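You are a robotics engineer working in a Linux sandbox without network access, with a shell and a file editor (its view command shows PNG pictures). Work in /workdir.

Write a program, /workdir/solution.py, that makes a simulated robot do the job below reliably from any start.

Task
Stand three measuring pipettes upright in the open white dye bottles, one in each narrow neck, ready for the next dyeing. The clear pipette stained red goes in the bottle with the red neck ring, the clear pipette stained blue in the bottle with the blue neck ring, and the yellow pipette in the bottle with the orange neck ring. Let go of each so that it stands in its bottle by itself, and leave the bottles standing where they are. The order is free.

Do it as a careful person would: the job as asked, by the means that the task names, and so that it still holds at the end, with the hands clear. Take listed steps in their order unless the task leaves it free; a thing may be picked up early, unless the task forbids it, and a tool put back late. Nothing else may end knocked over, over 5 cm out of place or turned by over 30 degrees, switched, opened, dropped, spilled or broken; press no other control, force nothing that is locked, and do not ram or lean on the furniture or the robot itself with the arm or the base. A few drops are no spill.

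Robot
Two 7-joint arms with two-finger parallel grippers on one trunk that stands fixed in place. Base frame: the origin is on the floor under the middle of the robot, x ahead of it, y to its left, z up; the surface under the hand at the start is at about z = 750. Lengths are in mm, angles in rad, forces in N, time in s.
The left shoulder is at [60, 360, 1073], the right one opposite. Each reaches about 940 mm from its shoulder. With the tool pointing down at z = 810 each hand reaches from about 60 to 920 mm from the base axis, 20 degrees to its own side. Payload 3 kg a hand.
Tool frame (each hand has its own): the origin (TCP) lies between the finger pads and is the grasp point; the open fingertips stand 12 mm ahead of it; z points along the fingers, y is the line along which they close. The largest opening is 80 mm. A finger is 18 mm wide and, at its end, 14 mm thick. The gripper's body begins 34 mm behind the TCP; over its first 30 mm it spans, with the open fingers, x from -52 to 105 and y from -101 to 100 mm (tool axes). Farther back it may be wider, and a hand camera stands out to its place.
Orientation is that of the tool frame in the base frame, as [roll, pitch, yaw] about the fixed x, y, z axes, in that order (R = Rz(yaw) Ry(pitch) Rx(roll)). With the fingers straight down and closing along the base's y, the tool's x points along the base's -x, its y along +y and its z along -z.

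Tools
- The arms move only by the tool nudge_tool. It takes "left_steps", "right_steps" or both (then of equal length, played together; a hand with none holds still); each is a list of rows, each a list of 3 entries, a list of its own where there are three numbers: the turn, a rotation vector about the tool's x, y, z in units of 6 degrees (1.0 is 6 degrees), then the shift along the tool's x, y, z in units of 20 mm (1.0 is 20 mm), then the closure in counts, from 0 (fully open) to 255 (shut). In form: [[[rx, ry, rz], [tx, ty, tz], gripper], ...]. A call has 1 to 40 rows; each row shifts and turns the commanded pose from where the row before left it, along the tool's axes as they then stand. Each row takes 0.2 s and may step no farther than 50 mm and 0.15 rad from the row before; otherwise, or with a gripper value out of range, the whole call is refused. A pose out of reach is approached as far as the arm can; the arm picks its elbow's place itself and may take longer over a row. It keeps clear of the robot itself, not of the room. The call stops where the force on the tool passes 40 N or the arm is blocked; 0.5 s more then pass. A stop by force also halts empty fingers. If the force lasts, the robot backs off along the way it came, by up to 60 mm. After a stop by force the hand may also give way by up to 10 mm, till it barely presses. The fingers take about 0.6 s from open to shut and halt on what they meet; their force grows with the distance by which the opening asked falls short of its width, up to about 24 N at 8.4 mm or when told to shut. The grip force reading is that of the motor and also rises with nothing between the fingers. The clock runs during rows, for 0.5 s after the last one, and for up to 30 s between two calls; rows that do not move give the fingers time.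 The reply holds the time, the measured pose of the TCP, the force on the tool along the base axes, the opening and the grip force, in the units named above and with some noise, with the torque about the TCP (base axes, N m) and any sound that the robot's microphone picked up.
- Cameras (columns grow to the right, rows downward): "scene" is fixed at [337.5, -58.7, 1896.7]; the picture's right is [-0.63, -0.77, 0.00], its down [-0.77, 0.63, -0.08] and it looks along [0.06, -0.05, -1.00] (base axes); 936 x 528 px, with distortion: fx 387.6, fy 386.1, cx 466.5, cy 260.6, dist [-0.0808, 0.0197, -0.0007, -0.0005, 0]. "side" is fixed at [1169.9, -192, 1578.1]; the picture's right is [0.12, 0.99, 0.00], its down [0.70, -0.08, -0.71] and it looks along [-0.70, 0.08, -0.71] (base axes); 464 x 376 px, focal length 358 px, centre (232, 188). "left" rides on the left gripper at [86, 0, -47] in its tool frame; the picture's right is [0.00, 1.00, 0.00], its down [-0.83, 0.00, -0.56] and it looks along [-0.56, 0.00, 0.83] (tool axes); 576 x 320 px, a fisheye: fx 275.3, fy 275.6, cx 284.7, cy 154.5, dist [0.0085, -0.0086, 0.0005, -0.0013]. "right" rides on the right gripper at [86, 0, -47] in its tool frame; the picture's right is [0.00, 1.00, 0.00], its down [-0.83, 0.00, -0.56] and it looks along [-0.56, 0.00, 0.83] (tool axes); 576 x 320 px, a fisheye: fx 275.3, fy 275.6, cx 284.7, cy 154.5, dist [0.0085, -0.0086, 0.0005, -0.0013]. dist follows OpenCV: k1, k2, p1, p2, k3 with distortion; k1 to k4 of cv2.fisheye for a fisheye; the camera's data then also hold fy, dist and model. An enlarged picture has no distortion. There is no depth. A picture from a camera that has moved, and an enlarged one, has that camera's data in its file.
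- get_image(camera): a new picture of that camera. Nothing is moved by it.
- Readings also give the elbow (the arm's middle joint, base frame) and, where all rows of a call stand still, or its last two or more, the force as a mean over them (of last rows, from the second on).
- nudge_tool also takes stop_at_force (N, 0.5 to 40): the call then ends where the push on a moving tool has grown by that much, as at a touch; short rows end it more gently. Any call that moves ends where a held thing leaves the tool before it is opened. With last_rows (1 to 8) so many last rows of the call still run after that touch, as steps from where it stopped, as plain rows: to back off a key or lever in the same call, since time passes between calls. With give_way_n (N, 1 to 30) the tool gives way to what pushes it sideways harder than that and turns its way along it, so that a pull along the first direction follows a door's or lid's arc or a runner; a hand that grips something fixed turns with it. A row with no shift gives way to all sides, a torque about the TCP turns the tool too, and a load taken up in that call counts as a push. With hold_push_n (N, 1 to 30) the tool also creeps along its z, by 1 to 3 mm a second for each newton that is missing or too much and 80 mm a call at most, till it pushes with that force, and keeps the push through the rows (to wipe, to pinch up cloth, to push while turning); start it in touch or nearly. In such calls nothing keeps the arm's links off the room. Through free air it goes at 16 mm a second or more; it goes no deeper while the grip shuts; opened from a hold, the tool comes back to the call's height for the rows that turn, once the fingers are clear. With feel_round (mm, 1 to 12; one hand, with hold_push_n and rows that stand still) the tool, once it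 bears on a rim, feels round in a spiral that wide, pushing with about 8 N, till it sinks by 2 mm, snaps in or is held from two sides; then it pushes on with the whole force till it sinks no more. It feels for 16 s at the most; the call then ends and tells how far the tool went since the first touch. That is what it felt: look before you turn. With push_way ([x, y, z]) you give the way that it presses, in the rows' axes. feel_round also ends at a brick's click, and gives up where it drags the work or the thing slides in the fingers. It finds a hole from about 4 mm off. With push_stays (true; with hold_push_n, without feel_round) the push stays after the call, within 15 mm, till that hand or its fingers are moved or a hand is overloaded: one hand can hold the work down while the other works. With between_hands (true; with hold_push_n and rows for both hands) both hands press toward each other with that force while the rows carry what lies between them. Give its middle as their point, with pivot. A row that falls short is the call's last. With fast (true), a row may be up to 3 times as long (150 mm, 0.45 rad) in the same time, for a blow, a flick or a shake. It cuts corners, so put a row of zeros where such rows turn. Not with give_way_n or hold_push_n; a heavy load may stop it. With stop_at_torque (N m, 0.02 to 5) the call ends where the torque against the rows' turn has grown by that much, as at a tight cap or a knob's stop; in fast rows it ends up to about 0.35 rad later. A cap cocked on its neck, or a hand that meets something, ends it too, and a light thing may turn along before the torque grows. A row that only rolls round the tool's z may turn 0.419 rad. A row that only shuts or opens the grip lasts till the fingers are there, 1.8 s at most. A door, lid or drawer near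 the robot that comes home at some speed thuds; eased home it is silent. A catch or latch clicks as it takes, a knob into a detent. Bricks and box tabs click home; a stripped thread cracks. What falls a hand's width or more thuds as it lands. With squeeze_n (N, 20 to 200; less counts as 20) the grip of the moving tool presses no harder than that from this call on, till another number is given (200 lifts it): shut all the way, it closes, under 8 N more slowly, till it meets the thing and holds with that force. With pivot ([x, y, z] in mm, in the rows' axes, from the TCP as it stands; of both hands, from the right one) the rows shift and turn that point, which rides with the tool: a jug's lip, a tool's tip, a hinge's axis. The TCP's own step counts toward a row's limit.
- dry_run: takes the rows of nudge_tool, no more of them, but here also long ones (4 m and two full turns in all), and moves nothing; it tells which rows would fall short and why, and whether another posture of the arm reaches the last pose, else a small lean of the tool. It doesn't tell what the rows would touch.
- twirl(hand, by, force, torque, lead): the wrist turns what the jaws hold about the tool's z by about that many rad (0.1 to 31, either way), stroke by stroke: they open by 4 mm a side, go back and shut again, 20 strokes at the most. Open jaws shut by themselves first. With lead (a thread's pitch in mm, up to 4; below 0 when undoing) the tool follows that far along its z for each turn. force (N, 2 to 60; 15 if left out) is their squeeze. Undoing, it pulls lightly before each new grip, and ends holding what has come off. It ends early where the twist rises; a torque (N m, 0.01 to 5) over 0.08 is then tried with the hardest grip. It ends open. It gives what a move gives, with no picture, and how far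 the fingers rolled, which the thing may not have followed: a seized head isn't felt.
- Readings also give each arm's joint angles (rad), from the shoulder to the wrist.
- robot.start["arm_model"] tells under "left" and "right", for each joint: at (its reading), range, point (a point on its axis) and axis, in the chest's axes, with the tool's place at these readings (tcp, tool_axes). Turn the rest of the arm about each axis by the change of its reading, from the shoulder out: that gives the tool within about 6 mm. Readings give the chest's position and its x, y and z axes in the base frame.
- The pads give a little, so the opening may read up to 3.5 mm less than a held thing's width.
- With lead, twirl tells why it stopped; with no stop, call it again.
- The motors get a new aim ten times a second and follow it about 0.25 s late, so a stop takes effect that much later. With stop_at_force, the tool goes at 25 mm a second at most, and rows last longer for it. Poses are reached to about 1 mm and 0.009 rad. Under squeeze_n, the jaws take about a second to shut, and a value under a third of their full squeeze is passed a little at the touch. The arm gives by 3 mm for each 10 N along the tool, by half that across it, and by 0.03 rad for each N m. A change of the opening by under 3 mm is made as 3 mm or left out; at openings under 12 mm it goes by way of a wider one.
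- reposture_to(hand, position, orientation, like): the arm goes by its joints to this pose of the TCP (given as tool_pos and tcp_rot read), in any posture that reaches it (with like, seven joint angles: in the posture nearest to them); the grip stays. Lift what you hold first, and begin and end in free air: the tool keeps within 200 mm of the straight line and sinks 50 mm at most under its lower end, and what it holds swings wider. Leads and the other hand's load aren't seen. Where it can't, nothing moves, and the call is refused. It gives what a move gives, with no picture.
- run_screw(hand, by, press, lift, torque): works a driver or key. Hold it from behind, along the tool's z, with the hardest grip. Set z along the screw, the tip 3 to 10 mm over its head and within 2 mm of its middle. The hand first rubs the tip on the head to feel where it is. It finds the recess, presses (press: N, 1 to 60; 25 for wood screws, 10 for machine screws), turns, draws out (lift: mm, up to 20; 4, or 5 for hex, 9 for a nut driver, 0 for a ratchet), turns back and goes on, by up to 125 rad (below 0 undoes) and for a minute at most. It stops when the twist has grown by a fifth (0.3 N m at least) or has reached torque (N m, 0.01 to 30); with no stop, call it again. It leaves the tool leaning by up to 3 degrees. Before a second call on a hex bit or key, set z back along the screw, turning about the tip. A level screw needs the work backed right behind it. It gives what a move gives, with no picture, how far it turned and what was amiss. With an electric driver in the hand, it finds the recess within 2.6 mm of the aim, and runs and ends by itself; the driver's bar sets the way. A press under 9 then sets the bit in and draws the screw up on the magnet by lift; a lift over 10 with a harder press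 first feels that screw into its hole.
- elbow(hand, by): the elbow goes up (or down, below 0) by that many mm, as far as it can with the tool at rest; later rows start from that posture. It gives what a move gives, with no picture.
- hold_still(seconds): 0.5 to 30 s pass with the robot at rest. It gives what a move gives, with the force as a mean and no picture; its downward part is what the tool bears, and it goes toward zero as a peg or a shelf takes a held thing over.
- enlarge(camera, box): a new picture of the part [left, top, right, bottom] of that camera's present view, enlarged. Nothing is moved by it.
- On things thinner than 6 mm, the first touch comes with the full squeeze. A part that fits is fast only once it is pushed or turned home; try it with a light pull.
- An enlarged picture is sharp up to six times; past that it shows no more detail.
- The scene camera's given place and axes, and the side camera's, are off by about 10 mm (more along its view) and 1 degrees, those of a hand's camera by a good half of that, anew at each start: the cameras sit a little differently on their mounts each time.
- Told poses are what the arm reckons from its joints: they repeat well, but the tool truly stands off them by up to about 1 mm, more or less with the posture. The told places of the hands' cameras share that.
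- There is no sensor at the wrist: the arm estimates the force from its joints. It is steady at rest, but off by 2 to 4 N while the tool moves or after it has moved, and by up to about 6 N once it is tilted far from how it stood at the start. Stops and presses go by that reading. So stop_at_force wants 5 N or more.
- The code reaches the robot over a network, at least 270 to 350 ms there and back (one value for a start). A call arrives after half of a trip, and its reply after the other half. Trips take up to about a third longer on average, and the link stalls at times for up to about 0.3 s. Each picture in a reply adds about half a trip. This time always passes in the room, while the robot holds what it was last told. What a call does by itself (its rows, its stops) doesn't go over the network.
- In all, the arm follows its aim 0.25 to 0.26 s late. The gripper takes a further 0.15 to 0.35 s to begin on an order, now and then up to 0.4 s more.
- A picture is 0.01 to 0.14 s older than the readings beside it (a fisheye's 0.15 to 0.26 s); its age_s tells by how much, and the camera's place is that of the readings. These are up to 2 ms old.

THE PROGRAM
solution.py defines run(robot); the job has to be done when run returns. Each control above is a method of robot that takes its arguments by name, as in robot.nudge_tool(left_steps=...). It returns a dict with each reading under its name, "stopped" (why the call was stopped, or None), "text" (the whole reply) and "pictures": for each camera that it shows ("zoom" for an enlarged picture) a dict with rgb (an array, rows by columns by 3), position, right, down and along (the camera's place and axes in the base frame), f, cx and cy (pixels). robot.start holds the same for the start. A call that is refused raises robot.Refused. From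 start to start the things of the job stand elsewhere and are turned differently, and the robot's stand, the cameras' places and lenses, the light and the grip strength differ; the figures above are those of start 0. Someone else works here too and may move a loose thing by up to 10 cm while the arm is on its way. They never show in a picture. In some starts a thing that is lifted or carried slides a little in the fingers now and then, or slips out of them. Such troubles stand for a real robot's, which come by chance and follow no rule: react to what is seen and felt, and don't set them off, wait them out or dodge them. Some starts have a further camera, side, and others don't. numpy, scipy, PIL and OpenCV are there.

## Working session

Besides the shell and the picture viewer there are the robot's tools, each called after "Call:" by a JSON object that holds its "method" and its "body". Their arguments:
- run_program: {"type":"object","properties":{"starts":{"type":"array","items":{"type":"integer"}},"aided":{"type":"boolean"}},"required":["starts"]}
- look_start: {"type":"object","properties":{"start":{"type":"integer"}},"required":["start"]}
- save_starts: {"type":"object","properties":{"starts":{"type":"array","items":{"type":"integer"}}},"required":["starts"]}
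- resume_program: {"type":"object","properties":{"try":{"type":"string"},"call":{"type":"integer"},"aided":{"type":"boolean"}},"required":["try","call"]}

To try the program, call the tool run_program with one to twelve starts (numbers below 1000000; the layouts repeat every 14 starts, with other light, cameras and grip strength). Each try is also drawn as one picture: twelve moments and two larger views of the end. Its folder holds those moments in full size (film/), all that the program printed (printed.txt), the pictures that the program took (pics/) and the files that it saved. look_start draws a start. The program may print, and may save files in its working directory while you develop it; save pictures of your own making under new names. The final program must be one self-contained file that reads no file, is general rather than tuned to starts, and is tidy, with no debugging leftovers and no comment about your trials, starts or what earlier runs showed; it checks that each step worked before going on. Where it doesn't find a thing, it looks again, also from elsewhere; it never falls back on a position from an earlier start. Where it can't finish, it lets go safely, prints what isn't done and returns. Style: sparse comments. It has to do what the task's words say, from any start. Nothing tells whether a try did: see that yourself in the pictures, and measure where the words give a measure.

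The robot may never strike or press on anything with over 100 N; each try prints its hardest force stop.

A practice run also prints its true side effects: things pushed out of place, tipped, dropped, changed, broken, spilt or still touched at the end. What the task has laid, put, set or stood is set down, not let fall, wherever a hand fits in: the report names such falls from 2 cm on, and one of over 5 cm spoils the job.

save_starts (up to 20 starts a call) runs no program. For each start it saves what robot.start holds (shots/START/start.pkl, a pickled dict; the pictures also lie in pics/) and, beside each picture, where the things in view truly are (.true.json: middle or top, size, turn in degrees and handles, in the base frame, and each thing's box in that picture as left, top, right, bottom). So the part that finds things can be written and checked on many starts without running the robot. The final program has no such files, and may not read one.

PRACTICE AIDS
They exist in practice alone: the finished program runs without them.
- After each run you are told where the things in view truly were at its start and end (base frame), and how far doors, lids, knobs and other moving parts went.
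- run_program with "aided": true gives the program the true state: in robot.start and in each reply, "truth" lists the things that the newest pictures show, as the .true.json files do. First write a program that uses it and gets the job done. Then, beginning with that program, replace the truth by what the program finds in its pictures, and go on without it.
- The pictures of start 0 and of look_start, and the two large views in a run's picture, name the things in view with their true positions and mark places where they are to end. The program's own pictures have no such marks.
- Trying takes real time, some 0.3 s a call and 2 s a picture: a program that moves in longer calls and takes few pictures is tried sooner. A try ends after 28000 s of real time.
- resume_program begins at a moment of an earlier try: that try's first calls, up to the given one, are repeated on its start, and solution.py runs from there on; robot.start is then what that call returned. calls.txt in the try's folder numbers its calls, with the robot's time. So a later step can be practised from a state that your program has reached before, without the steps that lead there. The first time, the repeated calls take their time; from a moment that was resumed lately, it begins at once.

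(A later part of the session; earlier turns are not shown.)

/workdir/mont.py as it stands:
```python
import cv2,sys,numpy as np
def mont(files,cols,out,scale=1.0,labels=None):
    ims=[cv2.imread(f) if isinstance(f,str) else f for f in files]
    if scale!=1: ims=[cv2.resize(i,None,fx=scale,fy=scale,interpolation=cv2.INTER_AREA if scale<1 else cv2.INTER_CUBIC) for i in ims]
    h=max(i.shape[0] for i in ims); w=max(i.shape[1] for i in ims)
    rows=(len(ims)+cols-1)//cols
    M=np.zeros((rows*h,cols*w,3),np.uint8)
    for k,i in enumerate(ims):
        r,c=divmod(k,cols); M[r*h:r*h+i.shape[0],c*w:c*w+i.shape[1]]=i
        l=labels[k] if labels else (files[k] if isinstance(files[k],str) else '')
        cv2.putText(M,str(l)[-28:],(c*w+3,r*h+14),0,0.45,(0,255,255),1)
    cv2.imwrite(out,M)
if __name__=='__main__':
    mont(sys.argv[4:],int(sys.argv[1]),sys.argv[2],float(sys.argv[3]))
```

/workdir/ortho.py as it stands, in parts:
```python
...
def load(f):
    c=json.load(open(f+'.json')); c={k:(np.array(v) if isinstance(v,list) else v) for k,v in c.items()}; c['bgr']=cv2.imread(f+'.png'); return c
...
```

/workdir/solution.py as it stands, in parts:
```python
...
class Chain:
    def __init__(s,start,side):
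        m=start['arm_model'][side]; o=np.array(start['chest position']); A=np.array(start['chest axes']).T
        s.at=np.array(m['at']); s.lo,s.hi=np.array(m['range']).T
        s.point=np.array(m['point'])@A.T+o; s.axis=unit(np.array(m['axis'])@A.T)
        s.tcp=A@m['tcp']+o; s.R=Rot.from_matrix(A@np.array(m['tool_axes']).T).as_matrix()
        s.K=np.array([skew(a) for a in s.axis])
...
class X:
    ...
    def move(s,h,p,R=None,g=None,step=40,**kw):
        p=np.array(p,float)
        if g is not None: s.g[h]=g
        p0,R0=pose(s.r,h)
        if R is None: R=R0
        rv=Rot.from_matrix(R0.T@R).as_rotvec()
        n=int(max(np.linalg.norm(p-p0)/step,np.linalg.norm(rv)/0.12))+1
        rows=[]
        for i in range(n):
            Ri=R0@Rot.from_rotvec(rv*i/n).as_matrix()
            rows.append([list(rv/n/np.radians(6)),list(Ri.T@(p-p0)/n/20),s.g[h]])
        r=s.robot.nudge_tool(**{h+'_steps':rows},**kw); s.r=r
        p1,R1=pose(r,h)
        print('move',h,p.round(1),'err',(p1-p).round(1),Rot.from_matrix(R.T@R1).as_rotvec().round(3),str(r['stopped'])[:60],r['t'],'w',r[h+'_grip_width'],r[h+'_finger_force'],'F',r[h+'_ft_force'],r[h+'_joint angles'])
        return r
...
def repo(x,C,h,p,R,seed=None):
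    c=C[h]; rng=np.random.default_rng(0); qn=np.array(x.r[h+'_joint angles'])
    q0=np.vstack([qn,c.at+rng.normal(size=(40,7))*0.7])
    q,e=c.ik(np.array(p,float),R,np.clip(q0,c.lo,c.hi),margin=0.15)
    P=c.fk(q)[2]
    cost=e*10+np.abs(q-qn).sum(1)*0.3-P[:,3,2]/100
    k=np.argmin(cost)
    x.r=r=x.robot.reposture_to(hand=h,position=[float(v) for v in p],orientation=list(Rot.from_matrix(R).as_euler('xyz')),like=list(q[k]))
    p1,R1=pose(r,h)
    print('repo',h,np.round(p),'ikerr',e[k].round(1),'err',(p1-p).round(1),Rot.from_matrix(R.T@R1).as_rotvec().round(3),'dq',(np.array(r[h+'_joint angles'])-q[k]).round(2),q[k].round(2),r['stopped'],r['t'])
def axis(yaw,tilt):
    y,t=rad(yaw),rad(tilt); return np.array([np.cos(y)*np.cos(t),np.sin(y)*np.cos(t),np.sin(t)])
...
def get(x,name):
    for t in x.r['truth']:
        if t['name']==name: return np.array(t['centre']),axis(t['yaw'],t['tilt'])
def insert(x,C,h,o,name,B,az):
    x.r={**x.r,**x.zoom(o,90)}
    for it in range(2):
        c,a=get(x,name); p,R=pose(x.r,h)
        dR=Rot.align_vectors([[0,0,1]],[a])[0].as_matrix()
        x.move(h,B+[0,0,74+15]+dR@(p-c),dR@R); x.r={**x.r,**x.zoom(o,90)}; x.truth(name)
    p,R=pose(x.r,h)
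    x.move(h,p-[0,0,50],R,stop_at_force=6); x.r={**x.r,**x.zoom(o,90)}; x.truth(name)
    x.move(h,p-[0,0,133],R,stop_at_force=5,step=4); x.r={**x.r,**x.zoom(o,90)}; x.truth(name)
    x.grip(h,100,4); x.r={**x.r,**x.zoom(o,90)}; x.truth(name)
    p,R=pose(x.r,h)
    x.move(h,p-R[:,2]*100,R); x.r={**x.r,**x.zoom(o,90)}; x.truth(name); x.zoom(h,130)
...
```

```bash
cd /workdir; python3 mont.py 4 v/a.png 0.8 $(ls runs/007_start0/pics/*zoom*.png | sed -n '2p;4p;9p;10p') $(ls runs/007_start14/pics/*zoom*.png | sed -n '3p;6p;8p;9p')
```

```text
(no output)
```

View /workdir/v/a.png

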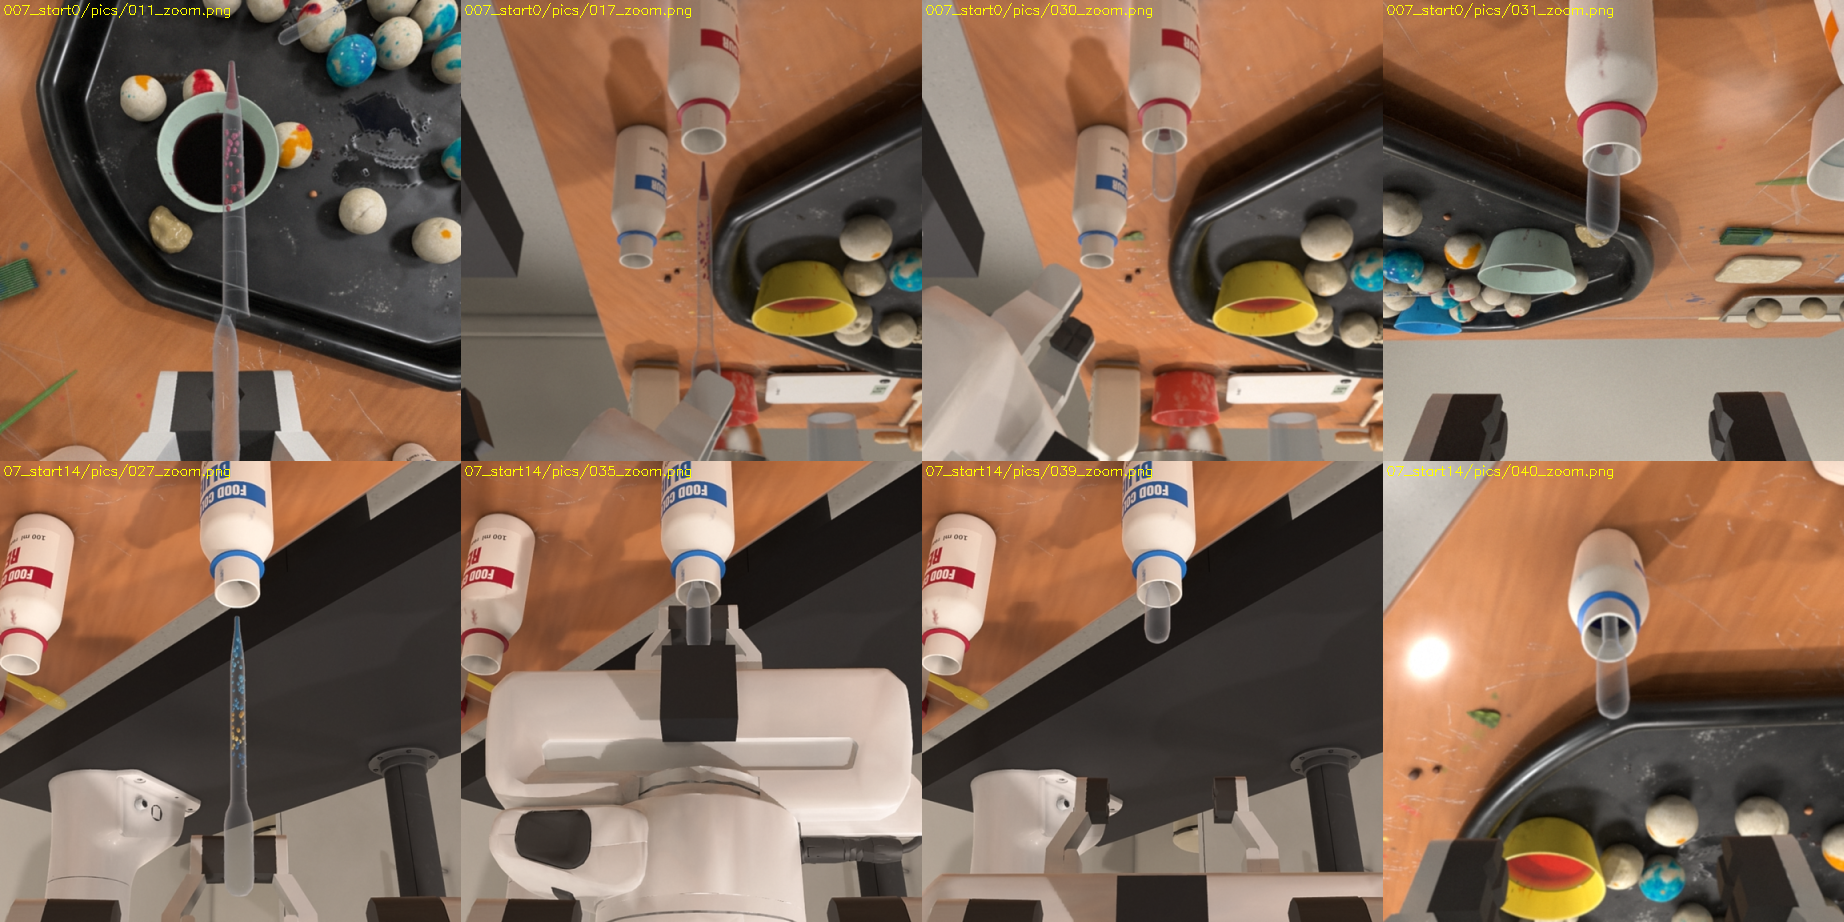

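```bash
mkdir -p /workdir/src; cd /workdir/src; cat > 10_base.py <<'E'
"""Stand the red, blue and yellow pipettes in their dye bottles. Lengths in mm, angles in rad."""
import itertools

import cv2
import numpy as np
from scipy import ndimage, optimize
from scipy.spatial.transform import Rotation

SIDES = ("left", "right")
OTHER = {"left": "right", "right": "left"}
UP = np.array([0.0, 0.0, 1.0])
TABLE = 750.0
rad = np.radians

# Pipette: radius against the place along its axis, from the tip (-74) to the bulb's end (74).
PROFILE = np.array([(-74, 1.0), (-66, 1.6), (-56, 2.9), (-48, 3.5), (-42, 3.75), (29, 3.75), (33, 5.0),
                    (36, 6.1), (40, 6.5), (66, 6.5), (70, 5.6), (73, 3.4), (74, 1.2)])
HALF = 74.0
BULB_FROM = 34.0

# Bottle: radii, and depths under its rim.
BOTTLE_HEIGHT, BOTTLE_DEPTH = 116.0, 112.0
BORE, NECK, RING, BODY = 10.6, 12.0, 15.0, 21.5
RING_DROP = 17.0


class Setback(Exception):
    """A step did not work out; the caller looks again and plans anew."""


def unit(v):
    v = np.asarray(v, float)
    return v / np.maximum(np.linalg.norm(v, axis=-1, keepdims=True), 1e-9)


def turn(vector):
    return Rotation.from_rotvec(vector).as_matrix()


def turn_between(a, b):
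    normal = np.cross(a, b)
    return turn(unit(normal) * np.arctan2(np.linalg.norm(normal), np.dot(a, b)))


def heading(azimuth, elevation=0.0):
    azimuth, elevation = np.broadcast_arrays(azimuth, elevation)
    return np.stack([np.cos(azimuth) * np.cos(elevation), np.sin(azimuth) * np.cos(elevation),
                     np.sin(elevation)], -1)


def across(axis):
    """Two unit vectors square to the axis, the first of them level."""
    first = unit(np.cross(UP if abs(axis[2]) < 0.95 else [1.0, 0.0, 0.0], axis))
    return first, np.cross(axis, first)


def grid(*ranges):
    return np.array(list(itertools.product(*ranges)), float)


def radius_at(u):
    return np.interp(u, *PROFILE.T)


class Rod:
    """A pipette's pose: its middle, and its axis from the tip to the bulb."""

    def __init__(self, middle, axis, score=0.0):
        self.middle, self.axis, self.score = np.asarray(middle, float), unit(axis), score

    def at(self, u):
        return self.middle + np.multiply.outer(u, self.axis)

    def place_of(self, point):
        return (point - self.middle) @ self.axis

    def to_tool(self, p, R):
        return Rod(R.T @ (self.middle - p), R.T @ self.axis, self.score)

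    def from_tool(self, p, R):
        return Rod(p + R @ self.middle, R @ self.axis, self.score)

    def distance(self, other):
        ends = np.array([-HALF, HALF])
        return np.linalg.norm(self.at(ends) - other.at(ends), axis=1).max()
E
cat > 20_body.py <<'E'


# ---------------------------------------------------------------- the robot's body

def finger_boxes(opening):
    """Boxes are rows of (x0, x1, y0, y1, z0, z1) in the tool frame."""
    w = opening / 2
    one = np.array([(-9, 9, w, w + 14, -9, 12), (-10, 10, w + 6, w + 19, -12, -5),
                    (-11, 11, w + 7, w + 27, -34, -12)], float)
    return np.vstack([one, one[:, [0, 1, 3, 2, 4, 5]] * [1, 1, -1, -1, 1, 1]])


PALM_BOXES = np.array([(-21, 21, -102, 102, -108, -34), (-53, -21, -17, 17, -84, -34),
                       (72, 108, -17, 17, -88, -43), (21, 72, -7, 7, -98, -62),
                       (-55, 55, -100, 100, -145, -104), (-47, 47, -47, 47, -290, -145)], float)


def box_skin(boxes, step):
    points = []
    for box in boxes:
        ticks = [np.linspace(lo, hi, int(np.ceil((hi - lo) / step)) + 1) for lo, hi in box.reshape(3, 2)]
        cloud = grid(*ticks)
        points.append(cloud[((cloud == box[0::2]) | (cloud == box[1::2])).any(1)])
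    return np.vstack(points)


def box_distance(points, boxes):
    out = np.maximum(np.maximum(boxes[:, 0::2] - points[..., None, :], points[..., None, :] - boxes[:, 1::2]), 0)
    return np.linalg.norm(out, axis=-1).min(-1)


PALM_SKIN = np.vstack([box_skin(PALM_BOXES[:4], 9), box_skin(PALM_BOXES[4:], 30)])
HAND_BALLS = np.array([(0, y, -72, 44) for y in (-70, -25, 25, 70)] + [(0, y, -10, 26) for y in (-35, 0, 35)]
                      + [(88, 0, -65, 30), (0, -55, -120, 45), (0, 55, -120, 45)]
                      + [(0, 0, z, 52) for z in (-140, -190, -240)], float)


def place(p, R, points):
    """Tool-frame points in the base frame, for a batch of poses."""
    return p[:, None] + points @ R.transpose(0, 2, 1)


class Arm:
    def __init__(self, start, side):
        model = start["arm_model"][side]
        origin, axes = np.array(start["chest position"]), np.array(start["chest axes"])
        self.side = side
        self.zero = np.array(model["at"])
        self.low, self.high = np.array(model["range"]).T
        self.points = np.array(model["point"]) @ axes + origin
        self.axes = unit(np.array(model["axis"]) @ axes)
        self.cross = np.array([np.cross(np.eye(3), a) for a in self.axes])
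        self.tcp = np.array(model["tcp"]) @ axes + origin
        self.tool = Rotation.from_matrix((np.array(model["tool_axes"]) @ axes).T).as_matrix()
        self.shoulder = self.points[0]
        self.opening = 80.0
        self.load = None
        self.read(start)

    def read(self, reply):
        self.p = np.array(reply[self.side + "_tool_pos"], float)
        self.R = Rotation.from_euler("xyz", reply[self.side + "_tcp_rot"]).as_matrix()
        self.q = np.array(reply[self.side + "_joint angles"], float)
        self.width = reply[self.side + "_grip_width"]

    def forward(self, q):
        """Tool places and turns, and the joints' points and axes, for a batch of postures."""
        q = np.atleast_2d(q)
        R, t = np.tile(np.eye(3), (len(q), 1, 1)), np.zeros((len(q), 3))
        points, axes = [], []
        for i, K in enumerate(self.cross):
            points.append(R @ self.points[i] + t)
            axes.append(R @ self.axes[i])
            angle = (q[:, i] - self.zero[i])[:, None, None]
            R = R @ (np.eye(3) + np.sin(angle) * K + (1 - np.cos(angle)) * (K @ K))
            t = points[-1] - R @ self.points[i]
        return R @ self.tcp + t, R @ self.tool, np.stack(points, 1), np.stack(axes, 1)

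    def inverse(self, p, R, q, rounds=50, margin=0.12):
        """Damped least squares from the postures q; gives the postures and whether they arrived."""
        q = np.array(q, float)
        low, high = self.low + margin, self.high - margin
        low[3] = max(low[3], 0.62)
        q = np.clip(q, low, high)
        p, R = np.broadcast_to(p, (len(q), 3)), np.broadcast_to(R, (len(q), 3, 3))
        busy = np.arange(len(q))
        for _ in range(rounds):
            now, turned, points, axes = self.forward(q[busy])
            error = np.hstack([(p[busy] - now) / 300,
                               Rotation.from_matrix(R[busy] @ turned.transpose(0, 2, 1)).as_rotvec()])
            far = np.linalg.norm(error, axis=1) > 1.5e-3
            busy, error = busy[far], error[far]
            if not len(busy):
                break
            J = np.concatenate([np.cross(axes, now[:, None] - points) / 300, axes], 2)[far]
            pull = (J @ error[..., None])[..., 0]
            J = J * ~((q[busy] <= low) & (pull < 0) | (q[busy] >= high) & (pull > 0))[..., None]
            step = (J @ np.linalg.solve(J.transpose(0, 2, 1) @ J + 1e-3 * np.eye(6), error[..., None]))[..., 0]
            step *= np.minimum(1, 0.4 / (np.abs(step).max(1, keepdims=True) + 1e-9))
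            q[busy] = np.clip(q[busy] + step, low, high)
        arrived = np.ones(len(q), bool)
        arrived[busy] = False
        return q, arrived

    def seeds(self, p, R):
        """For each pose, a few elbow-up postures that roughly face it."""
        wrist = p - 200 * R[:, :, 2] - self.shoulder
        facing = np.arctan2(wrist[:, 1], wrist[:, 0]) * np.sign(self.axes[0, 2])
        q = np.zeros((len(p), 4, 7)) + [0, 0.1, 0, 2.0, 0, 1.0, 0]
        q[:, :, 0] = facing[:, None]
        q[:, :, 6] = [-2.9, -0.8, 1.3, 0]
        q[:, 3] = self.q
        return q

    def strain(self, q):
        """How awkward postures are: near a joint's end, stretched, or with the elbow swung out."""
        room = np.minimum(q - self.low, self.high - q)
        return ((np.maximum(0.5 - room, 0) ** 2).sum(1) * 8 + np.maximum(1.1 - q[:, 3], 0) ** 2 * 4
                + 0.25 * q[:, 2] ** 2 + 0.1 * q[:, 4] ** 2)

    def balls(self, q):
        """The arm and hand as spheres: centres for each posture, and radii."""
        p, R, points, axes = self.forward(q)
        shoulder, upper, elbow, wrist, hinge = points[:, 0], points[:, 2], points[:, 3], points[:, 4], axes[:, 5]
        links = [(shoulder, 85), ((shoulder + upper) / 2, 70), (upper, 70), (elbow, 80),
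                 (0.7 * elbow + 0.3 * wrist, 70), (0.45 * elbow + 0.55 * wrist, 75), (0.22 * elbow + 0.78 * wrist, 80),
                 (wrist - 55 * hinge, 62), (wrist + 55 * hinge, 62)]
        centres = np.concatenate([np.stack([c for c, _ in links], 1), place(p, R, HAND_BALLS[:, :3])], 1)
        return centres, np.concatenate([[r for _, r in links], HAND_BALLS[:, 3]])


LINK_BALLS = slice(0, 9)


def arms_gap(arm, q, other, other_q, hands=True):
    """The least gap between the two arms; without hands, the one between the two hands is left out."""
    (a, ra), (b, rb) = arm.balls(q), other.balls(other_q)
    gaps = np.linalg.norm(a[:, :, None] - b[:, None], axis=-1) - ra[:, None] - rb
    if not hands:
        gaps[:, LINK_BALLS.stop:, LINK_BALLS.stop:] = np.inf
    return gaps.min((1, 2))


def own_gap(arm, q):
    """The least gap between a hand and its own arm's base and upper arm."""
    centres, radii = arm.balls(q)
    base = np.concatenate([centres[:, :3], centres[:, :1] - [0, 0, 150], centres[:, :1] - [0, 0, 280]], 1)
    gaps = np.linalg.norm(centres[:, LINK_BALLS.stop:, None] - base[:, None], axis=-1)
    return (gaps - radii[LINK_BALLS.stop:, None] - 80).min((1, 2))
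E
cat > 30_view.py <<'E'


# ---------------------------------------------------------------- pictures

class Camera:
    """A hand's camera: where it is told to sit, and the corrections found by calibration."""

    def __init__(self, shot, arm):
        self.lens = {key: shot[key] for key in ("f", "cx", "cy")}
        self.size = np.array(shot["rgb"].shape[1::-1])
        self.offset = arm.R.T @ (shot["position"] - arm.p)
        self.axes = arm.R.T @ np.column_stack([shot["right"], shot["down"], shot["along"]])
        self.axes = Rotation.from_matrix(self.axes).as_matrix()
        self.error = np.zeros(6)
        self.gains = np.ones(3)

    def box_round(self, arm, points, margin=0.0):
        """The square of the fisheye picture that holds these points."""
        d = (np.atleast_2d(points) - arm.p - arm.R @ self.offset) @ (arm.R @ self.axes)
        side = np.maximum(np.hypot(d[:, 0], d[:, 1]), 1e-6)
        pixels = d[:, :2] * (self.lens["f"] * np.arctan2(side, d[:, 2]) / side)[:, None]
        pixels += [self.lens["cx"], self.lens["cy"]]
        half = np.ptp(pixels, axis=0).max() / 2 + margin * self.lens["f"] / np.linalg.norm(d, axis=1).mean()
        half = np.clip(half, 40, self.size[1] / 2 - 12)
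        middle = np.clip((pixels.min(0) + pixels.max(0)) / 2, half, self.size - half - 1)
        return [int(v) for v in (*(middle - half), *(middle + half))]


class View:
    """An enlarged, and so undistorted, picture from a hand's camera."""

    def __init__(self, shot, camera, tool, opening):
        self.camera, self.raw = camera, shot["rgb"]
        self.f, self.centre = shot["f"], np.array([shot["cx"], shot["cy"]])
        self.told = np.array(shot["position"], float)
        self.told_axes = Rotation.from_matrix(
            np.column_stack([shot["right"], shot["down"], shot["along"]])).as_matrix()
        self.tool, self.opening = tool, opening
        self.settle()

    def settle(self):
        """Apply the camera's calibration."""
        self.position = self.told + self.told_axes @ self.camera.error[:3]
        self.axes = self.told_axes @ turn(self.camera.error[3:])
        self.rgb = (self.raw * self.camera.gains).astype(np.float32)
        self.fields = {}
        self.seen = np.ones(self.raw.shape[:2], np.uint8)
        p, R = self.tool
        for box in finger_boxes(self.opening) + [-2, 2, 0, 2, 0, 2]:
            corners = self.project(p + grid(*box.reshape(3, 2)) @ R.T)
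            cv2.fillConvexPoly(self.seen, cv2.convexHull(corners.astype(np.int32)), 0)

    def project(self, points):
        d = (points - self.position) @ self.axes
        return self.centre + self.f * d[..., :2] / np.maximum(d[..., 2:], 1.0)

    def rays(self, pixels):
        """Directions in the camera's own axes."""
        return unit(np.concatenate([(pixels - self.centre) / self.f, np.ones((len(pixels), 1))], 1))

    def pixel_size(self, point):
        return (point - self.position) @ self.axes[:, 2] / self.f

    def sample(self, image, points):
        return pick(image, self.project(points))

    def shows(self, points):
        return self.sample(self.seen, points) > 0

    def edges(self, blur):
        """The edge field, smoothed over that many pixels."""
        blur = round(2 * blur) / 2
        if blur not in self.fields:
            field = edge_field(self.rgb) if blur == 0 else cv2.GaussianBlur(self.edges(0), (0, 0), blur)
            self.fields[blur] = field * self.seen[..., None]
        return self.fields[blur]

    def footprint(self, z):
        """The bounds (x0, y0, x1, y1) of what the picture shows of a level plane."""
        rays = self.rays(grid((0, self.raw.shape[1]), (0, self.raw.shape[0]))) @ self.axes.T
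        corners = self.position + rays * ((z - self.position[2]) / np.minimum(rays[:, 2:], -0.5))
        return np.concatenate([corners[:, :2].min(0), corners[:, :2].max(0)])

    def flatten(self, image, bounds, z, cell):
        """The image as seen from above on a level plane; columns run along x and rows along y."""
        K = np.array([[self.f, 0, self.centre[0]], [0, self.f, self.centre[1]], [0, 0, 1]])
        plane = np.column_stack([[cell, 0, 0], [0, cell, 0], np.array([*bounds[:2], z]) - self.position])
        size = tuple(int(n) for n in (np.array(bounds[2:]) - bounds[:2]) / cell)
        return cv2.warpPerspective(image, K @ self.axes.T @ plane, size,
                                   flags=cv2.INTER_LINEAR | cv2.WARP_INVERSE_MAP)


def pick(image, pixels):
    """The image's values at these pixels; zero outside."""
    flat = pixels.reshape(-1, 2).astype(np.float32)
    padded = np.vstack([flat, np.zeros((-len(flat) % 1024, 2), np.float32)]).reshape(-1, 1024, 2)
    values = cv2.remap(image, padded, None, cv2.INTER_LINEAR)
    return values.reshape(-1, *image.shape[2:])[:len(flat)].reshape(*pixels.shape[:-1], *image.shape[2:])


def edge_field(rgb):
    """For each pixel the doubled angle of the colour gradient, as a vector that saturates at length 1."""
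    smooth = cv2.GaussianBlur(np.sqrt(rgb + 8) * 16, (0, 0), 0.9)
    gx, gy = (cv2.Sobel(smooth, cv2.CV_32F, *order, scale=1 / 8) for order in ((1, 0), (0, 1)))
    xx, yy, xy = (gx * gx).sum(-1), (gy * gy).sum(-1), (gx * gy).sum(-1)
    floor = max(8 * np.percentile((xx + yy)[xx + yy > 0], 30), 4.0)
    return (np.dstack([xx - yy, 2 * xy]) / (xx + yy + floor)[..., None]).astype(np.float32)
E
cat > 50_terrain.py <<'E'


# ---------------------------------------------------------------- what stands on the table

class Terrain:
    """Heights over the table. What has not been measured counts as cluttered, more so far from the work."""

    CELL = 2.0
    ORIGIN = np.array([0.0, -900.0])
    SHAPE = (900, 650)

    def __init__(self):
        self.table = TABLE
        self.y, self.x = np.indices(self.SHAPE) * self.CELL + self.ORIGIN[::-1, None, None]
        self.measured = np.full(self.SHAPE, np.nan)
        self.bottles = {}
        self.work = []
        self.spread = {}

    def changed(self):
        self.spread = {}

    def heights(self, reach):
        """The highest thing within that reach of each cell."""
        if reach not in self.spread:
            if reach == 0:
                self.spread[0] = self.compose().astype(np.float32)
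            else:
                size = 2 * int(round(reach / self.CELL)) + 1
                disc = cv2.getStructuringElement(cv2.MORPH_ELLIPSE, (size, size))
                self.spread[reach] = cv2.dilate(self.heights(0), disc)
        return self.spread[reach]

    def compose(self):
        away = np.full(self.SHAPE, np.inf)
        for point in self.work + list(self.bottles.values()):
            away = np.minimum(away, np.hypot(self.x - point[0], self.y - point[1]))
        heights = self.table + np.interp(away, (130, 170, 240, 300), (60, 120, 120, 265))
        heights = np.where(np.isnan(self.measured), heights, self.measured)
        for rim in self.bottles.values():
            r = np.hypot(self.x - rim[0], self.y - rim[1])
            shape = rim[2] - np.interp(r, (NECK, NECK + 1, RING + 1, BODY + 1, BODY + 2), (0, 14, 16, 30, 500))
            heights = np.maximum(heights, shape)
        return heights

    def clearance(self, points, reach):
        cells = np.rint((points[..., :2] - self.ORIGIN) / self.CELL).astype(int)
        cells = np.clip(cells, 0, np.array(self.SHAPE[::-1]) - 1)
        return points[..., 2] - self.heights(reach)[cells[..., 1], cells[..., 0]]
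E
cat > 60_motion.py <<'E'


# ---------------------------------------------------------------- moving and looking

class Body:
    """Both arms with their cameras; every move is checked against the terrain and the other arm."""

    def __init__(self, robot):
        self.robot = robot
        self.arms = {side: Arm(robot.start, side) for side in SIDES}
        self.cameras = {side: Camera(robot.start["pictures"][side], self.arms[side]) for side in SIDES}
        self.terrain = Terrain()
        self.random = np.random.default_rng(0)

    def call(self, control, **arguments):
        try:
            reply = getattr(self.robot, control)(**arguments)
        except self.robot.Refused as refusal:
            raise Setback(f"{control} was refused: {refusal}") from None
        for arm in self.arms.values():
            arm.read(reply)
        return reply

    def nudge(self, arm, steps, **options):
        closure = int(round(255 * (1 - arm.opening / 80)))
        rows = [[[float(v) for v in spin / rad(6)], [float(v) for v in shift / 20], closure] for spin, shift in steps]
        return self.call("nudge_tool", **{arm.side + "_steps": rows}, **options)

    def slide(self, arm, p, R=None, step=30.0, touch=None):
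        """Move the tool in a straight line; says whether it got there."""
        R = arm.R if R is None else R
        spin, shift = Rotation.from_matrix(arm.R.T @ R).as_rotvec(), arm.R.T @ (p - arm.p)
        count = min(int(max(np.linalg.norm(shift) / step, np.linalg.norm(spin) / 0.1)) + 1, 40)
        steps = [(spin / count, turn(-spin * i / count) @ shift / count) for i in range(count)]
        reply = self.nudge(arm, steps, **({"stop_at_force": touch} if touch else {}))
        return not reply["stopped"] and np.linalg.norm(arm.p - p) < 4

    def grip(self, arm, opening):
        arm.opening = opening
        still = [(np.zeros(3), np.zeros(3))]
        self.nudge(arm, still * (6 if opening == 0 else 2), squeeze_n=SQUEEZE)

    def room(self, arm, q, other_q=None):
        """The least clearance that postures leave for a move through free air."""
        other = self.arms[OTHER[arm.side]]
        centres, radii = arm.balls(q)
        links = self.terrain.clearance(centres[:, 3:], 50) - radii[3:]
        gaps = [links.min(1), own_gap(arm, q), arms_gap(arm, q, other, other.q if other_q is None else other_q) - 10]
        if arm.load is not None:
            p, R = arm.forward(q)[:2]
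            points = place(p, R, arm.load.at(np.linspace(-HALF, HALF, 6)))
            centres, radii = other.balls(other.q if other_q is None else other_q)
            gaps += [self.terrain.clearance(points, 20).min(1),
                     (np.linalg.norm(points[:, :, None] - centres, axis=-1) - radii).min((1, 2))]
        if other.load is not None:
            p, R = other.forward(other.q if other_q is None else other_q)[:2]
            points = place(p, R, other.load.at(np.linspace(-HALF, HALF, 6)))
            centres, radii = arm.balls(q)
            gaps.append((np.linalg.norm(points[:, :, None] - centres[:, None], axis=-1) - radii).min((1, 2)))
        return np.min(gaps, axis=0)

    def postures(self, arm, p, R):
        """For each pose the most comfortable posture and its cost, infinite where there is none."""
        seeds = arm.seeds(p, R)
        count = seeds.shape[1]
        q, arrived = arm.inverse(np.repeat(p, count, 0), np.repeat(R, count, 0), seeds.reshape(-1, 7))
        cost = np.where(arrived & (own_gap(arm, q) > 0), arm.strain(q) + 0.08 * np.abs(q - arm.q).sum(1), np.inf)
        best = cost.reshape(-1, count).argmin(1) + count * np.arange(len(p))
        return q[best], cost[best]

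    def route(self, arm, goal):
        """Postures that lead to the goal by straight joint moves, or None."""
        start_room, goal_room = self.room(arm, np.array([arm.q, goal]))

        def free(a, b):
            q = np.linspace(a, b, int(np.abs(b - a).max() / 0.04) + 2)
            need = np.minimum(15.0, np.minimum(start_room - 3 + 60 * np.abs(q - arm.q).max(1),
                                               goal_room - 3 + 60 * np.abs(q - goal).max(1)))
            return (self.room(arm, q) >= need).all()

        if free(arm.q, goal):
            return [goal]
        share = self.random.uniform(0.1, 0.9, (300, 1))
        vias = share * arm.q + (1 - share) * goal + self.random.normal(0, 0.35, (300, 7)) - [0, 0.2, 0, 0, 0, 0, 0]
        vias = np.clip(vias, arm.low + 0.2, arm.high - 0.2)
        vias = vias[(self.room(arm, vias) > 30) & (vias[:, 3] > 0.8)]
        vias = vias[np.argsort(np.linalg.norm(vias - arm.q, axis=1) + np.linalg.norm(vias - goal, axis=1))][:60]
        firsts = [via for via in vias if free(arm.q, via)]
        for via in firsts:
            if free(via, goal):
                return [via, goal]
        lasts = [via for via in vias if free(via, goal)]
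        return next(([a, b, goal] for a in firsts[:8] for b in lasts[:8] if free(a, b)), None)

    def swing(self, arm, goal):
        """Go to a posture through free air, in legs short enough to stay near a straight line."""
        route = self.route(arm, goal)
        if route is None:
            raise Setback(f"the {arm.side} arm has no free way")
        for posture in route:
            start = arm.q
            for legs in range(1, 6):
                path = arm.forward(np.linspace(start, posture, 8 * legs + 1))[0]
                bows = [path[i:i + 9] - np.linspace(path[i], path[i + 8], 9) for i in range(0, 8 * legs, 8)]
                if np.linalg.norm(bows, axis=-1).max() < 100 and np.min(bows, (0, 1))[2] > -30:
                    break
            for q in np.linspace(start, posture, legs + 1)[1:]:
                p, R = arm.forward(q)[:2]
                reply = self.call("reposture_to", hand=arm.side, position=p[0].tolist(), like=q.tolist(),
                                  orientation=Rotation.from_matrix(R[0]).as_euler("xyz").tolist())
                if reply["stopped"]:
                    raise Setback(f"the {arm.side} arm was stopped: {reply['stopped']}")

    def go(self, arm, p, R, extra=0.0):
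        """Go to the cheapest of these poses that has room; gives its index."""
        q, cost = self.postures(arm, p, R)
        cost = np.where(self.room(arm, q) > 10, cost + extra, np.inf)
        for i in np.argsort(cost)[:5]:
            if np.isfinite(cost[i]) and self.route(arm, q[i]) is not None:
                self.swing(arm, q[i])
                return i
        raise Setback(f"the {arm.side} arm has no room for that pose")

    def park(self, arm):
        spots = arm.shoulder + grid((380, 450), (0, 80 * np.sign(arm.shoulder[1])), (150, 220))
        if np.linalg.norm(spots - arm.p, axis=1).min() > 20:
            self.go(arm, spots, np.tile(np.diag([-1.0, 1.0, -1.0]), (len(spots), 1, 1)), 0.2 * np.arange(len(spots)))

    def camera_poses(self, arm, target, eyes, spins):
        """Tool poses that put the camera at each eye, facing the target, for each spin about the line of sight."""
        camera = self.cameras[arm.side]
        eyes, spins = np.repeat(eyes, len(spins), 0), np.tile(spins, len(eyes))
        along = unit(target - eyes)
        right = unit(np.cross(heading(spins) - 0.5 * along * [0, 0, 1], along))
        R = np.stack([right, np.cross(along, right), along], -1) @ turn([rad(-6), 0, 0]) @ camera.axes.T
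        return eyes - R @ camera.offset, R

    def look_from(self, arm, target, eyes, extra=0.0, spins=rad(np.arange(0, 360, 30))):
        """Bring the camera to the cheapest of these eyes."""
        eyes = np.atleast_2d(eyes)
        p, R = self.camera_poses(arm, target, eyes, spins)
        self.go(arm, p, R, np.repeat(np.broadcast_to(extra, len(eyes)), len(spins)))

    def snap(self, arm, points, margin=0.0):
        camera = self.cameras[arm.side]
        reply = self.robot.enlarge(camera=arm.side, box=camera.box_round(arm, points, margin))
        return View(reply["pictures"]["zoom"], camera, (arm.p, arm.R), arm.width)
E
sed -i 's/^RING_DROP = 17.0/RING_DROP = 17.0\n\nSQUEEZE = 20/' 10_base.py
cd ..; cat > dev_collect.py <<'E'

import pickle
def run(robot):
    b=Body(robot); L,Rr=b.arms['left'],b.arms['right']
    data={'start':robot.start,'survey':[],'close':{}}
    truth={}
    def note(r):
        for t in r.get('truth',[]): truth[(t['name'],tuple(t['centre']))]=t
    note(robot.start)
    _e=robot.enlarge
    class Wrap:
        def __getattr__(s,k): return getattr(robot,k)
        def enlarge(s,**k):
            r=_e(**k); note(r); s.last=r['pictures']['zoom']; return r
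    b.robot=Wrap()
    def rec(arm,v): return (arm.side,b.robot.last,v.tool,v.opening)
    b.park(L)
    for arm,sg in((Rr,-1),(L,1)):
        for tx,ty,az,tilt,spin in ((420,230,0,5,0),(430,20,90,15,60),(780,30,0,25,20),(780,290,0,25,-30),(600,170,180,25,120)):
            T=np.array([tx,sg*ty,770.]); a=rad(az)*-sg
            eye=T-440*heading(a,rad(tilt-90))
            try:
                b.look_from(arm,T,eye,spins=-sg*rad(spin+np.array([0,-15,15])))
            except Setback as e: print('fail',tx,ty,e); continue
            v=b.snap(arm,T,230); data['survey'].append(rec(arm,v))
        b.park(arm)
    b.terrain.work=[np.array(k[1]) for k in truth if k[0].endswith('pipette') and 'green' not in k[0] or k[0]=='dye bottle' and k[1][1]<300]; b.terrain.changed()
    for name,arm in(('yellow pipette',L),('red-stained pipette',Rr),('blue-stained pipette',Rr)):
        t=[t for k,t in truth.items() if k[0]==name][-1]; T=np.array(t['centre']); data['close'][name]=[]
        b.park(b.arms[OTHER[arm.side]])
        for az,tilt in((0,0),(45,22),(135,22),(225,22),(315,22)):
            eyes=[T+d*heading(rad(t['yaw']+az),rad(90-tilt)) for d in (310,350,400)]
            try: b.look_from(arm,T,eyes,extra=np.array([0,1,2.]))
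            except Setback as e: print('fail',name,az,e); continue
            data['close'][name].append(rec(arm,b.snap(arm,T,150)))
    data['truth']=list(truth.values())
    pickle.dump(data,open('data.pkl','wb'))
E
cat src/*.py dev_collect.py > solution.py; python3 -c "import solution"
```

```text
(no output)
```

Call:
{"method": "run_program", "body": {"starts": [10], "aided": true}}

```text
start 10: the program ran to its end; ended at 91 s after 49 calls; force stops 0; side effects: none; picture: runs/008_start10/film.png
truly, at the start (base frame, mm): red-stained pipette middle [807.0, 2.0, 801.0], turned 154.0 degrees; dye bottle middle [490.0, 100.0, 808.0], turned 90.0 degrees; blue-stained pipette middle [922.0, -185.0, 800.0], turned 93.0 degrees; dye bottle middle [440.0, -50.0, 808.0], turned 90.0 degrees; yellow pipette middle [654.0, 183.0, 755.0], turned 1.0 degrees; dye bottle middle [470.0, 220.0, 808.0], turned 90.0 degrees; plastic bowl middle [585.0, 300.0, 777.0], turned 90.0 degrees; plastic bowl middle [610.0, -310.0, 780.0], turned 90.0 degrees; orange-flecked dough ball middle [675.0, -268.0, 774.0], turned 90.0 degrees; orange-dotted dough ball middle [655.0, -180.0, 774.0], turned 90.0 degrees; lid middle [420.0, 500.0, 861.0], turned 84.0 degrees; blue-patched dough ball middle [722.0, -251.0, 775.0], turned 90.0 degrees; green pipette middle [687.0, 318.0, 755.0], turned 101.0 degrees; spray bottle trigger middle [471.0, 632.0, 975.0], turned to -0.0 degrees (shut 0.0, open 20.0); dented dough ball middle [680.0, -379.0, 776.0], turned 90.0 degrees; plastic bowl middle [575.0, 455.0, 777.0], turned 90.0 degrees
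truly, at the end (base frame, mm): red-stained pipette middle [807.0, 2.0, 801.0], turned 154.0 degrees; dye bottle middle [490.0, 100.0, 808.0], turned 90.0 degrees; blue-stained pipette middle [922.0, -185.0, 800.0], turned 93.0 degrees; dye bottle middle [440.0, -50.0, 808.0], turned 90.0 degrees; yellow pipette middle [654.0, 183.0, 755.0], turned 1.0 degrees; dye bottle middle [470.0, 220.0, 808.0], turned 90.0 degrees; speckled dough ball middle [870.0, -236.0, 775.0], turned 90.0 degrees; blue-stained pipette bulb middle [915.0, -132.0, 800.0], slid to -0.0 (shut 0.0, open 6.0); all-blue dough ball middle [874.0, -182.0, 775.0], turned 90.0 degrees; blue-striped dough ball middle [826.0, -290.0, 775.0], turned 90.0 degrees; black play tray middle [873.0, -219.0, 773.0], turned 90.0 degrees; blue-capped dough ball middle [878.0, -286.0, 773.0], turned 90.0 degrees; teal-spotted dough ball middle [920.0, -257.0, 775.0], turned 90.0 degrees; purple-spotted dough ball middle [925.0, -171.0, 775.0], turned 90.0 degrees; blue-patched dough ball middle [722.0, -251.0, 775.0], turned 90.0 degrees; orange and pink dough ball middle [821.0, -80.0, 775.0], turned 90.0 degrees
truly, parts that move: spray bottle trigger turns from 0 (shut) to 20 (open) degrees: -0 at the start, -0 to -0 on the way, -0 at the end; red-stained pipette bulb slides from 0 (shut) to 6 (open) mm: -0 at the start, -0 to -0 on the way, -0 at the end; blue-stained pipette bulb slides from 0 (shut) to 6 (open) mm: -0 at the start, -0 to -0 on the way, -0 at the end; yellow pipette bulb slides from 0 (shut) to 6 (open) mm: -0 at the start, -0 to -0 on the way, -0 at the end; green pipette bulb slides from 0 (shut) to 6 (open) mm: -0 at the start, -0 to -0 on the way, -0 at the end
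fail red-stained pipette 225 the right arm has no room for that pose
fail blue-stained pipette 225 the right arm has no room for that pose
fail blue-stained pipette 315 the right arm has no room for that pose
```

```bash
cd /workdir; ls runs/008_start10; python3 mont.py 6 v/a.png 0.55 runs/008_start10/pics/*zoom*.png
```

```text
calls.txt
data.pkl
film
film.png
pics
printed.txt
solution.py
```

View /workdir/v/a.png

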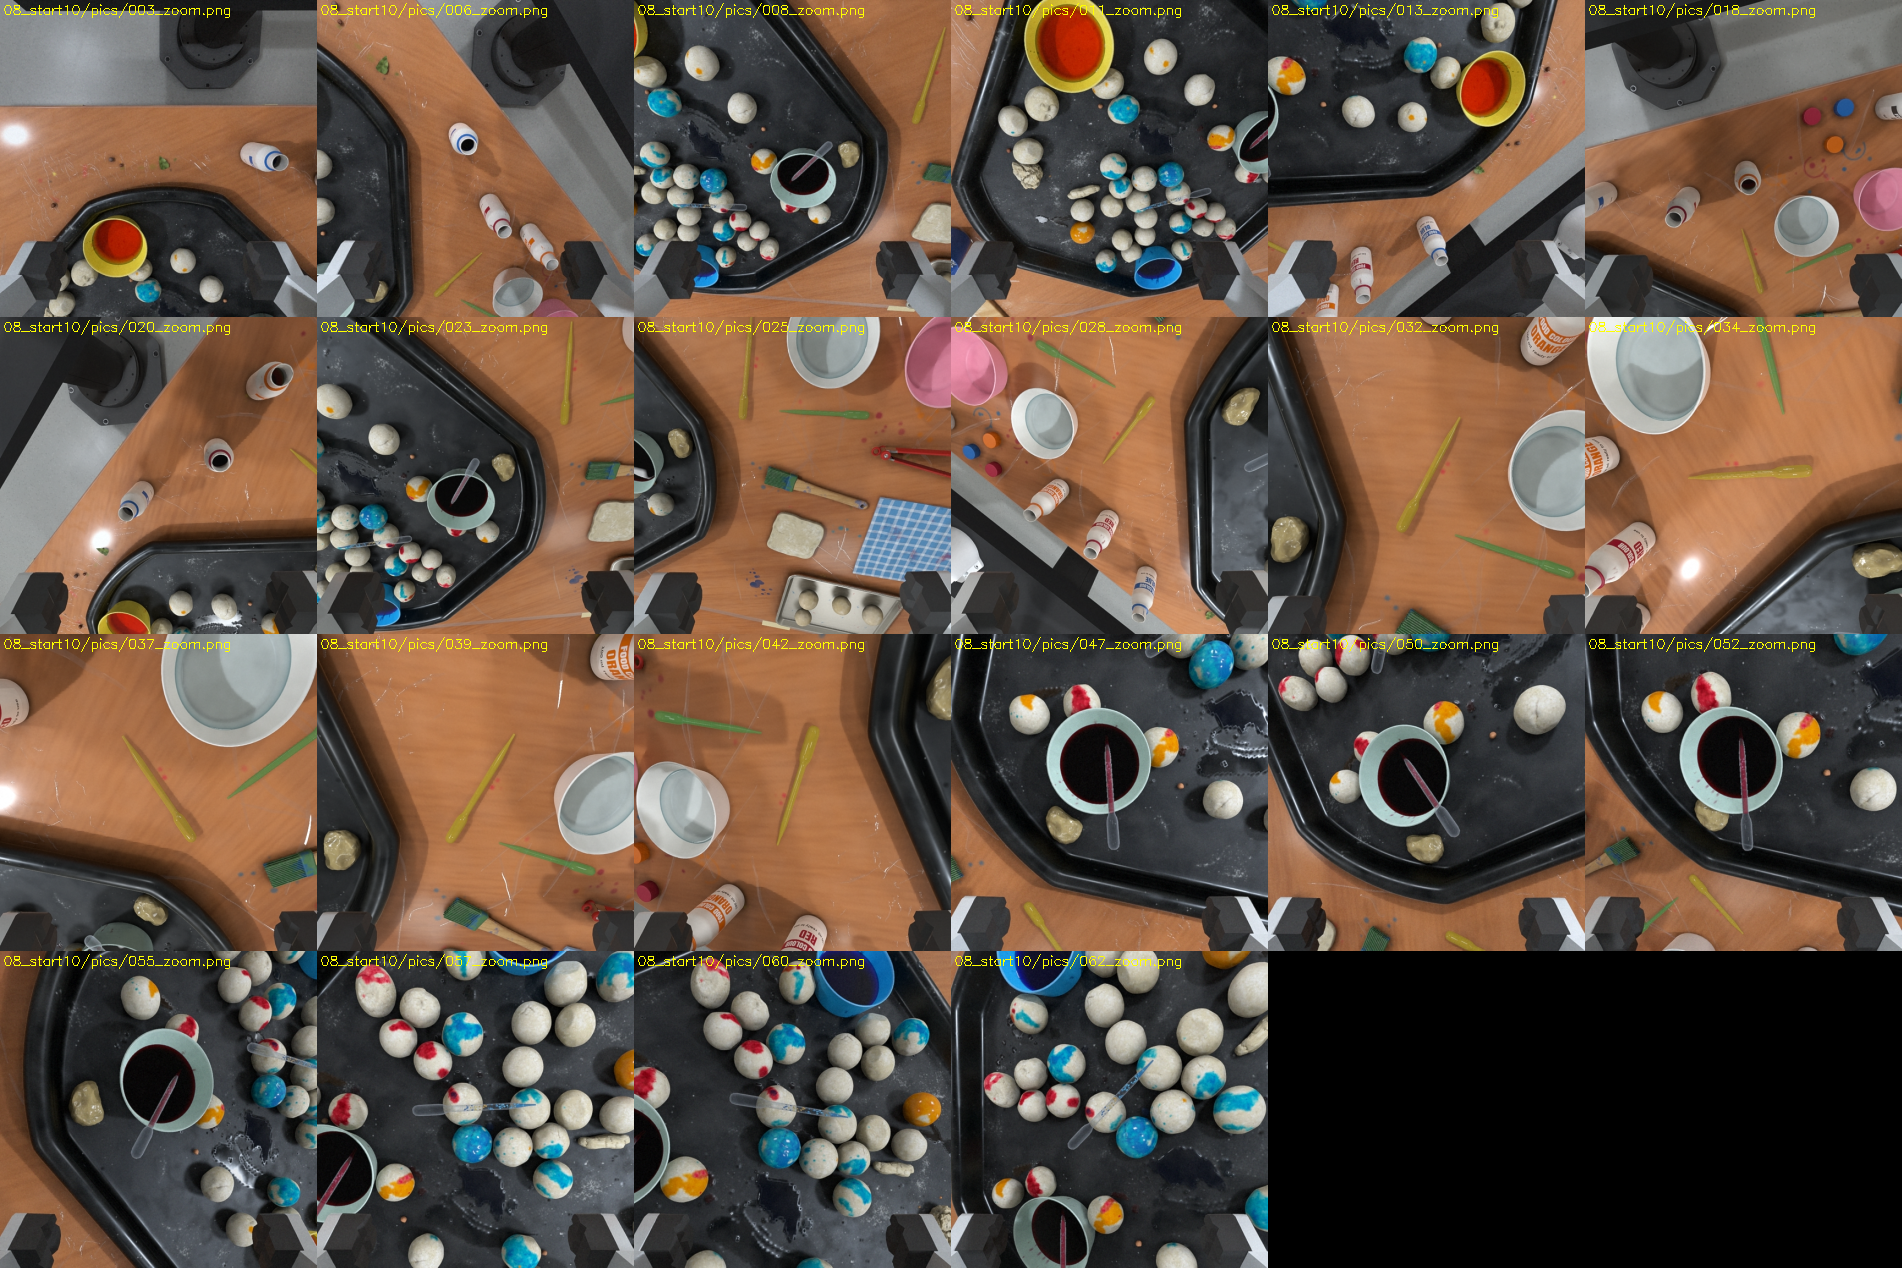

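```bash
cd /workdir; ls; ls src runs; wc -l solution.py
```

```text
dev_collect.py
explib.py
kin.py
mont.py
ortho.py
pics
runs
shots
solution.py
src
start0
summ.py
v
runs:
002_start0
003_start0
004_start0
005_start0
005_start14
006_start0
006_start14
007_start0
007_start14
008_start10

src:
10_base.py
20_body.py
30_view.py
50_terrain.py
60_motion.py
576 solution.py
```

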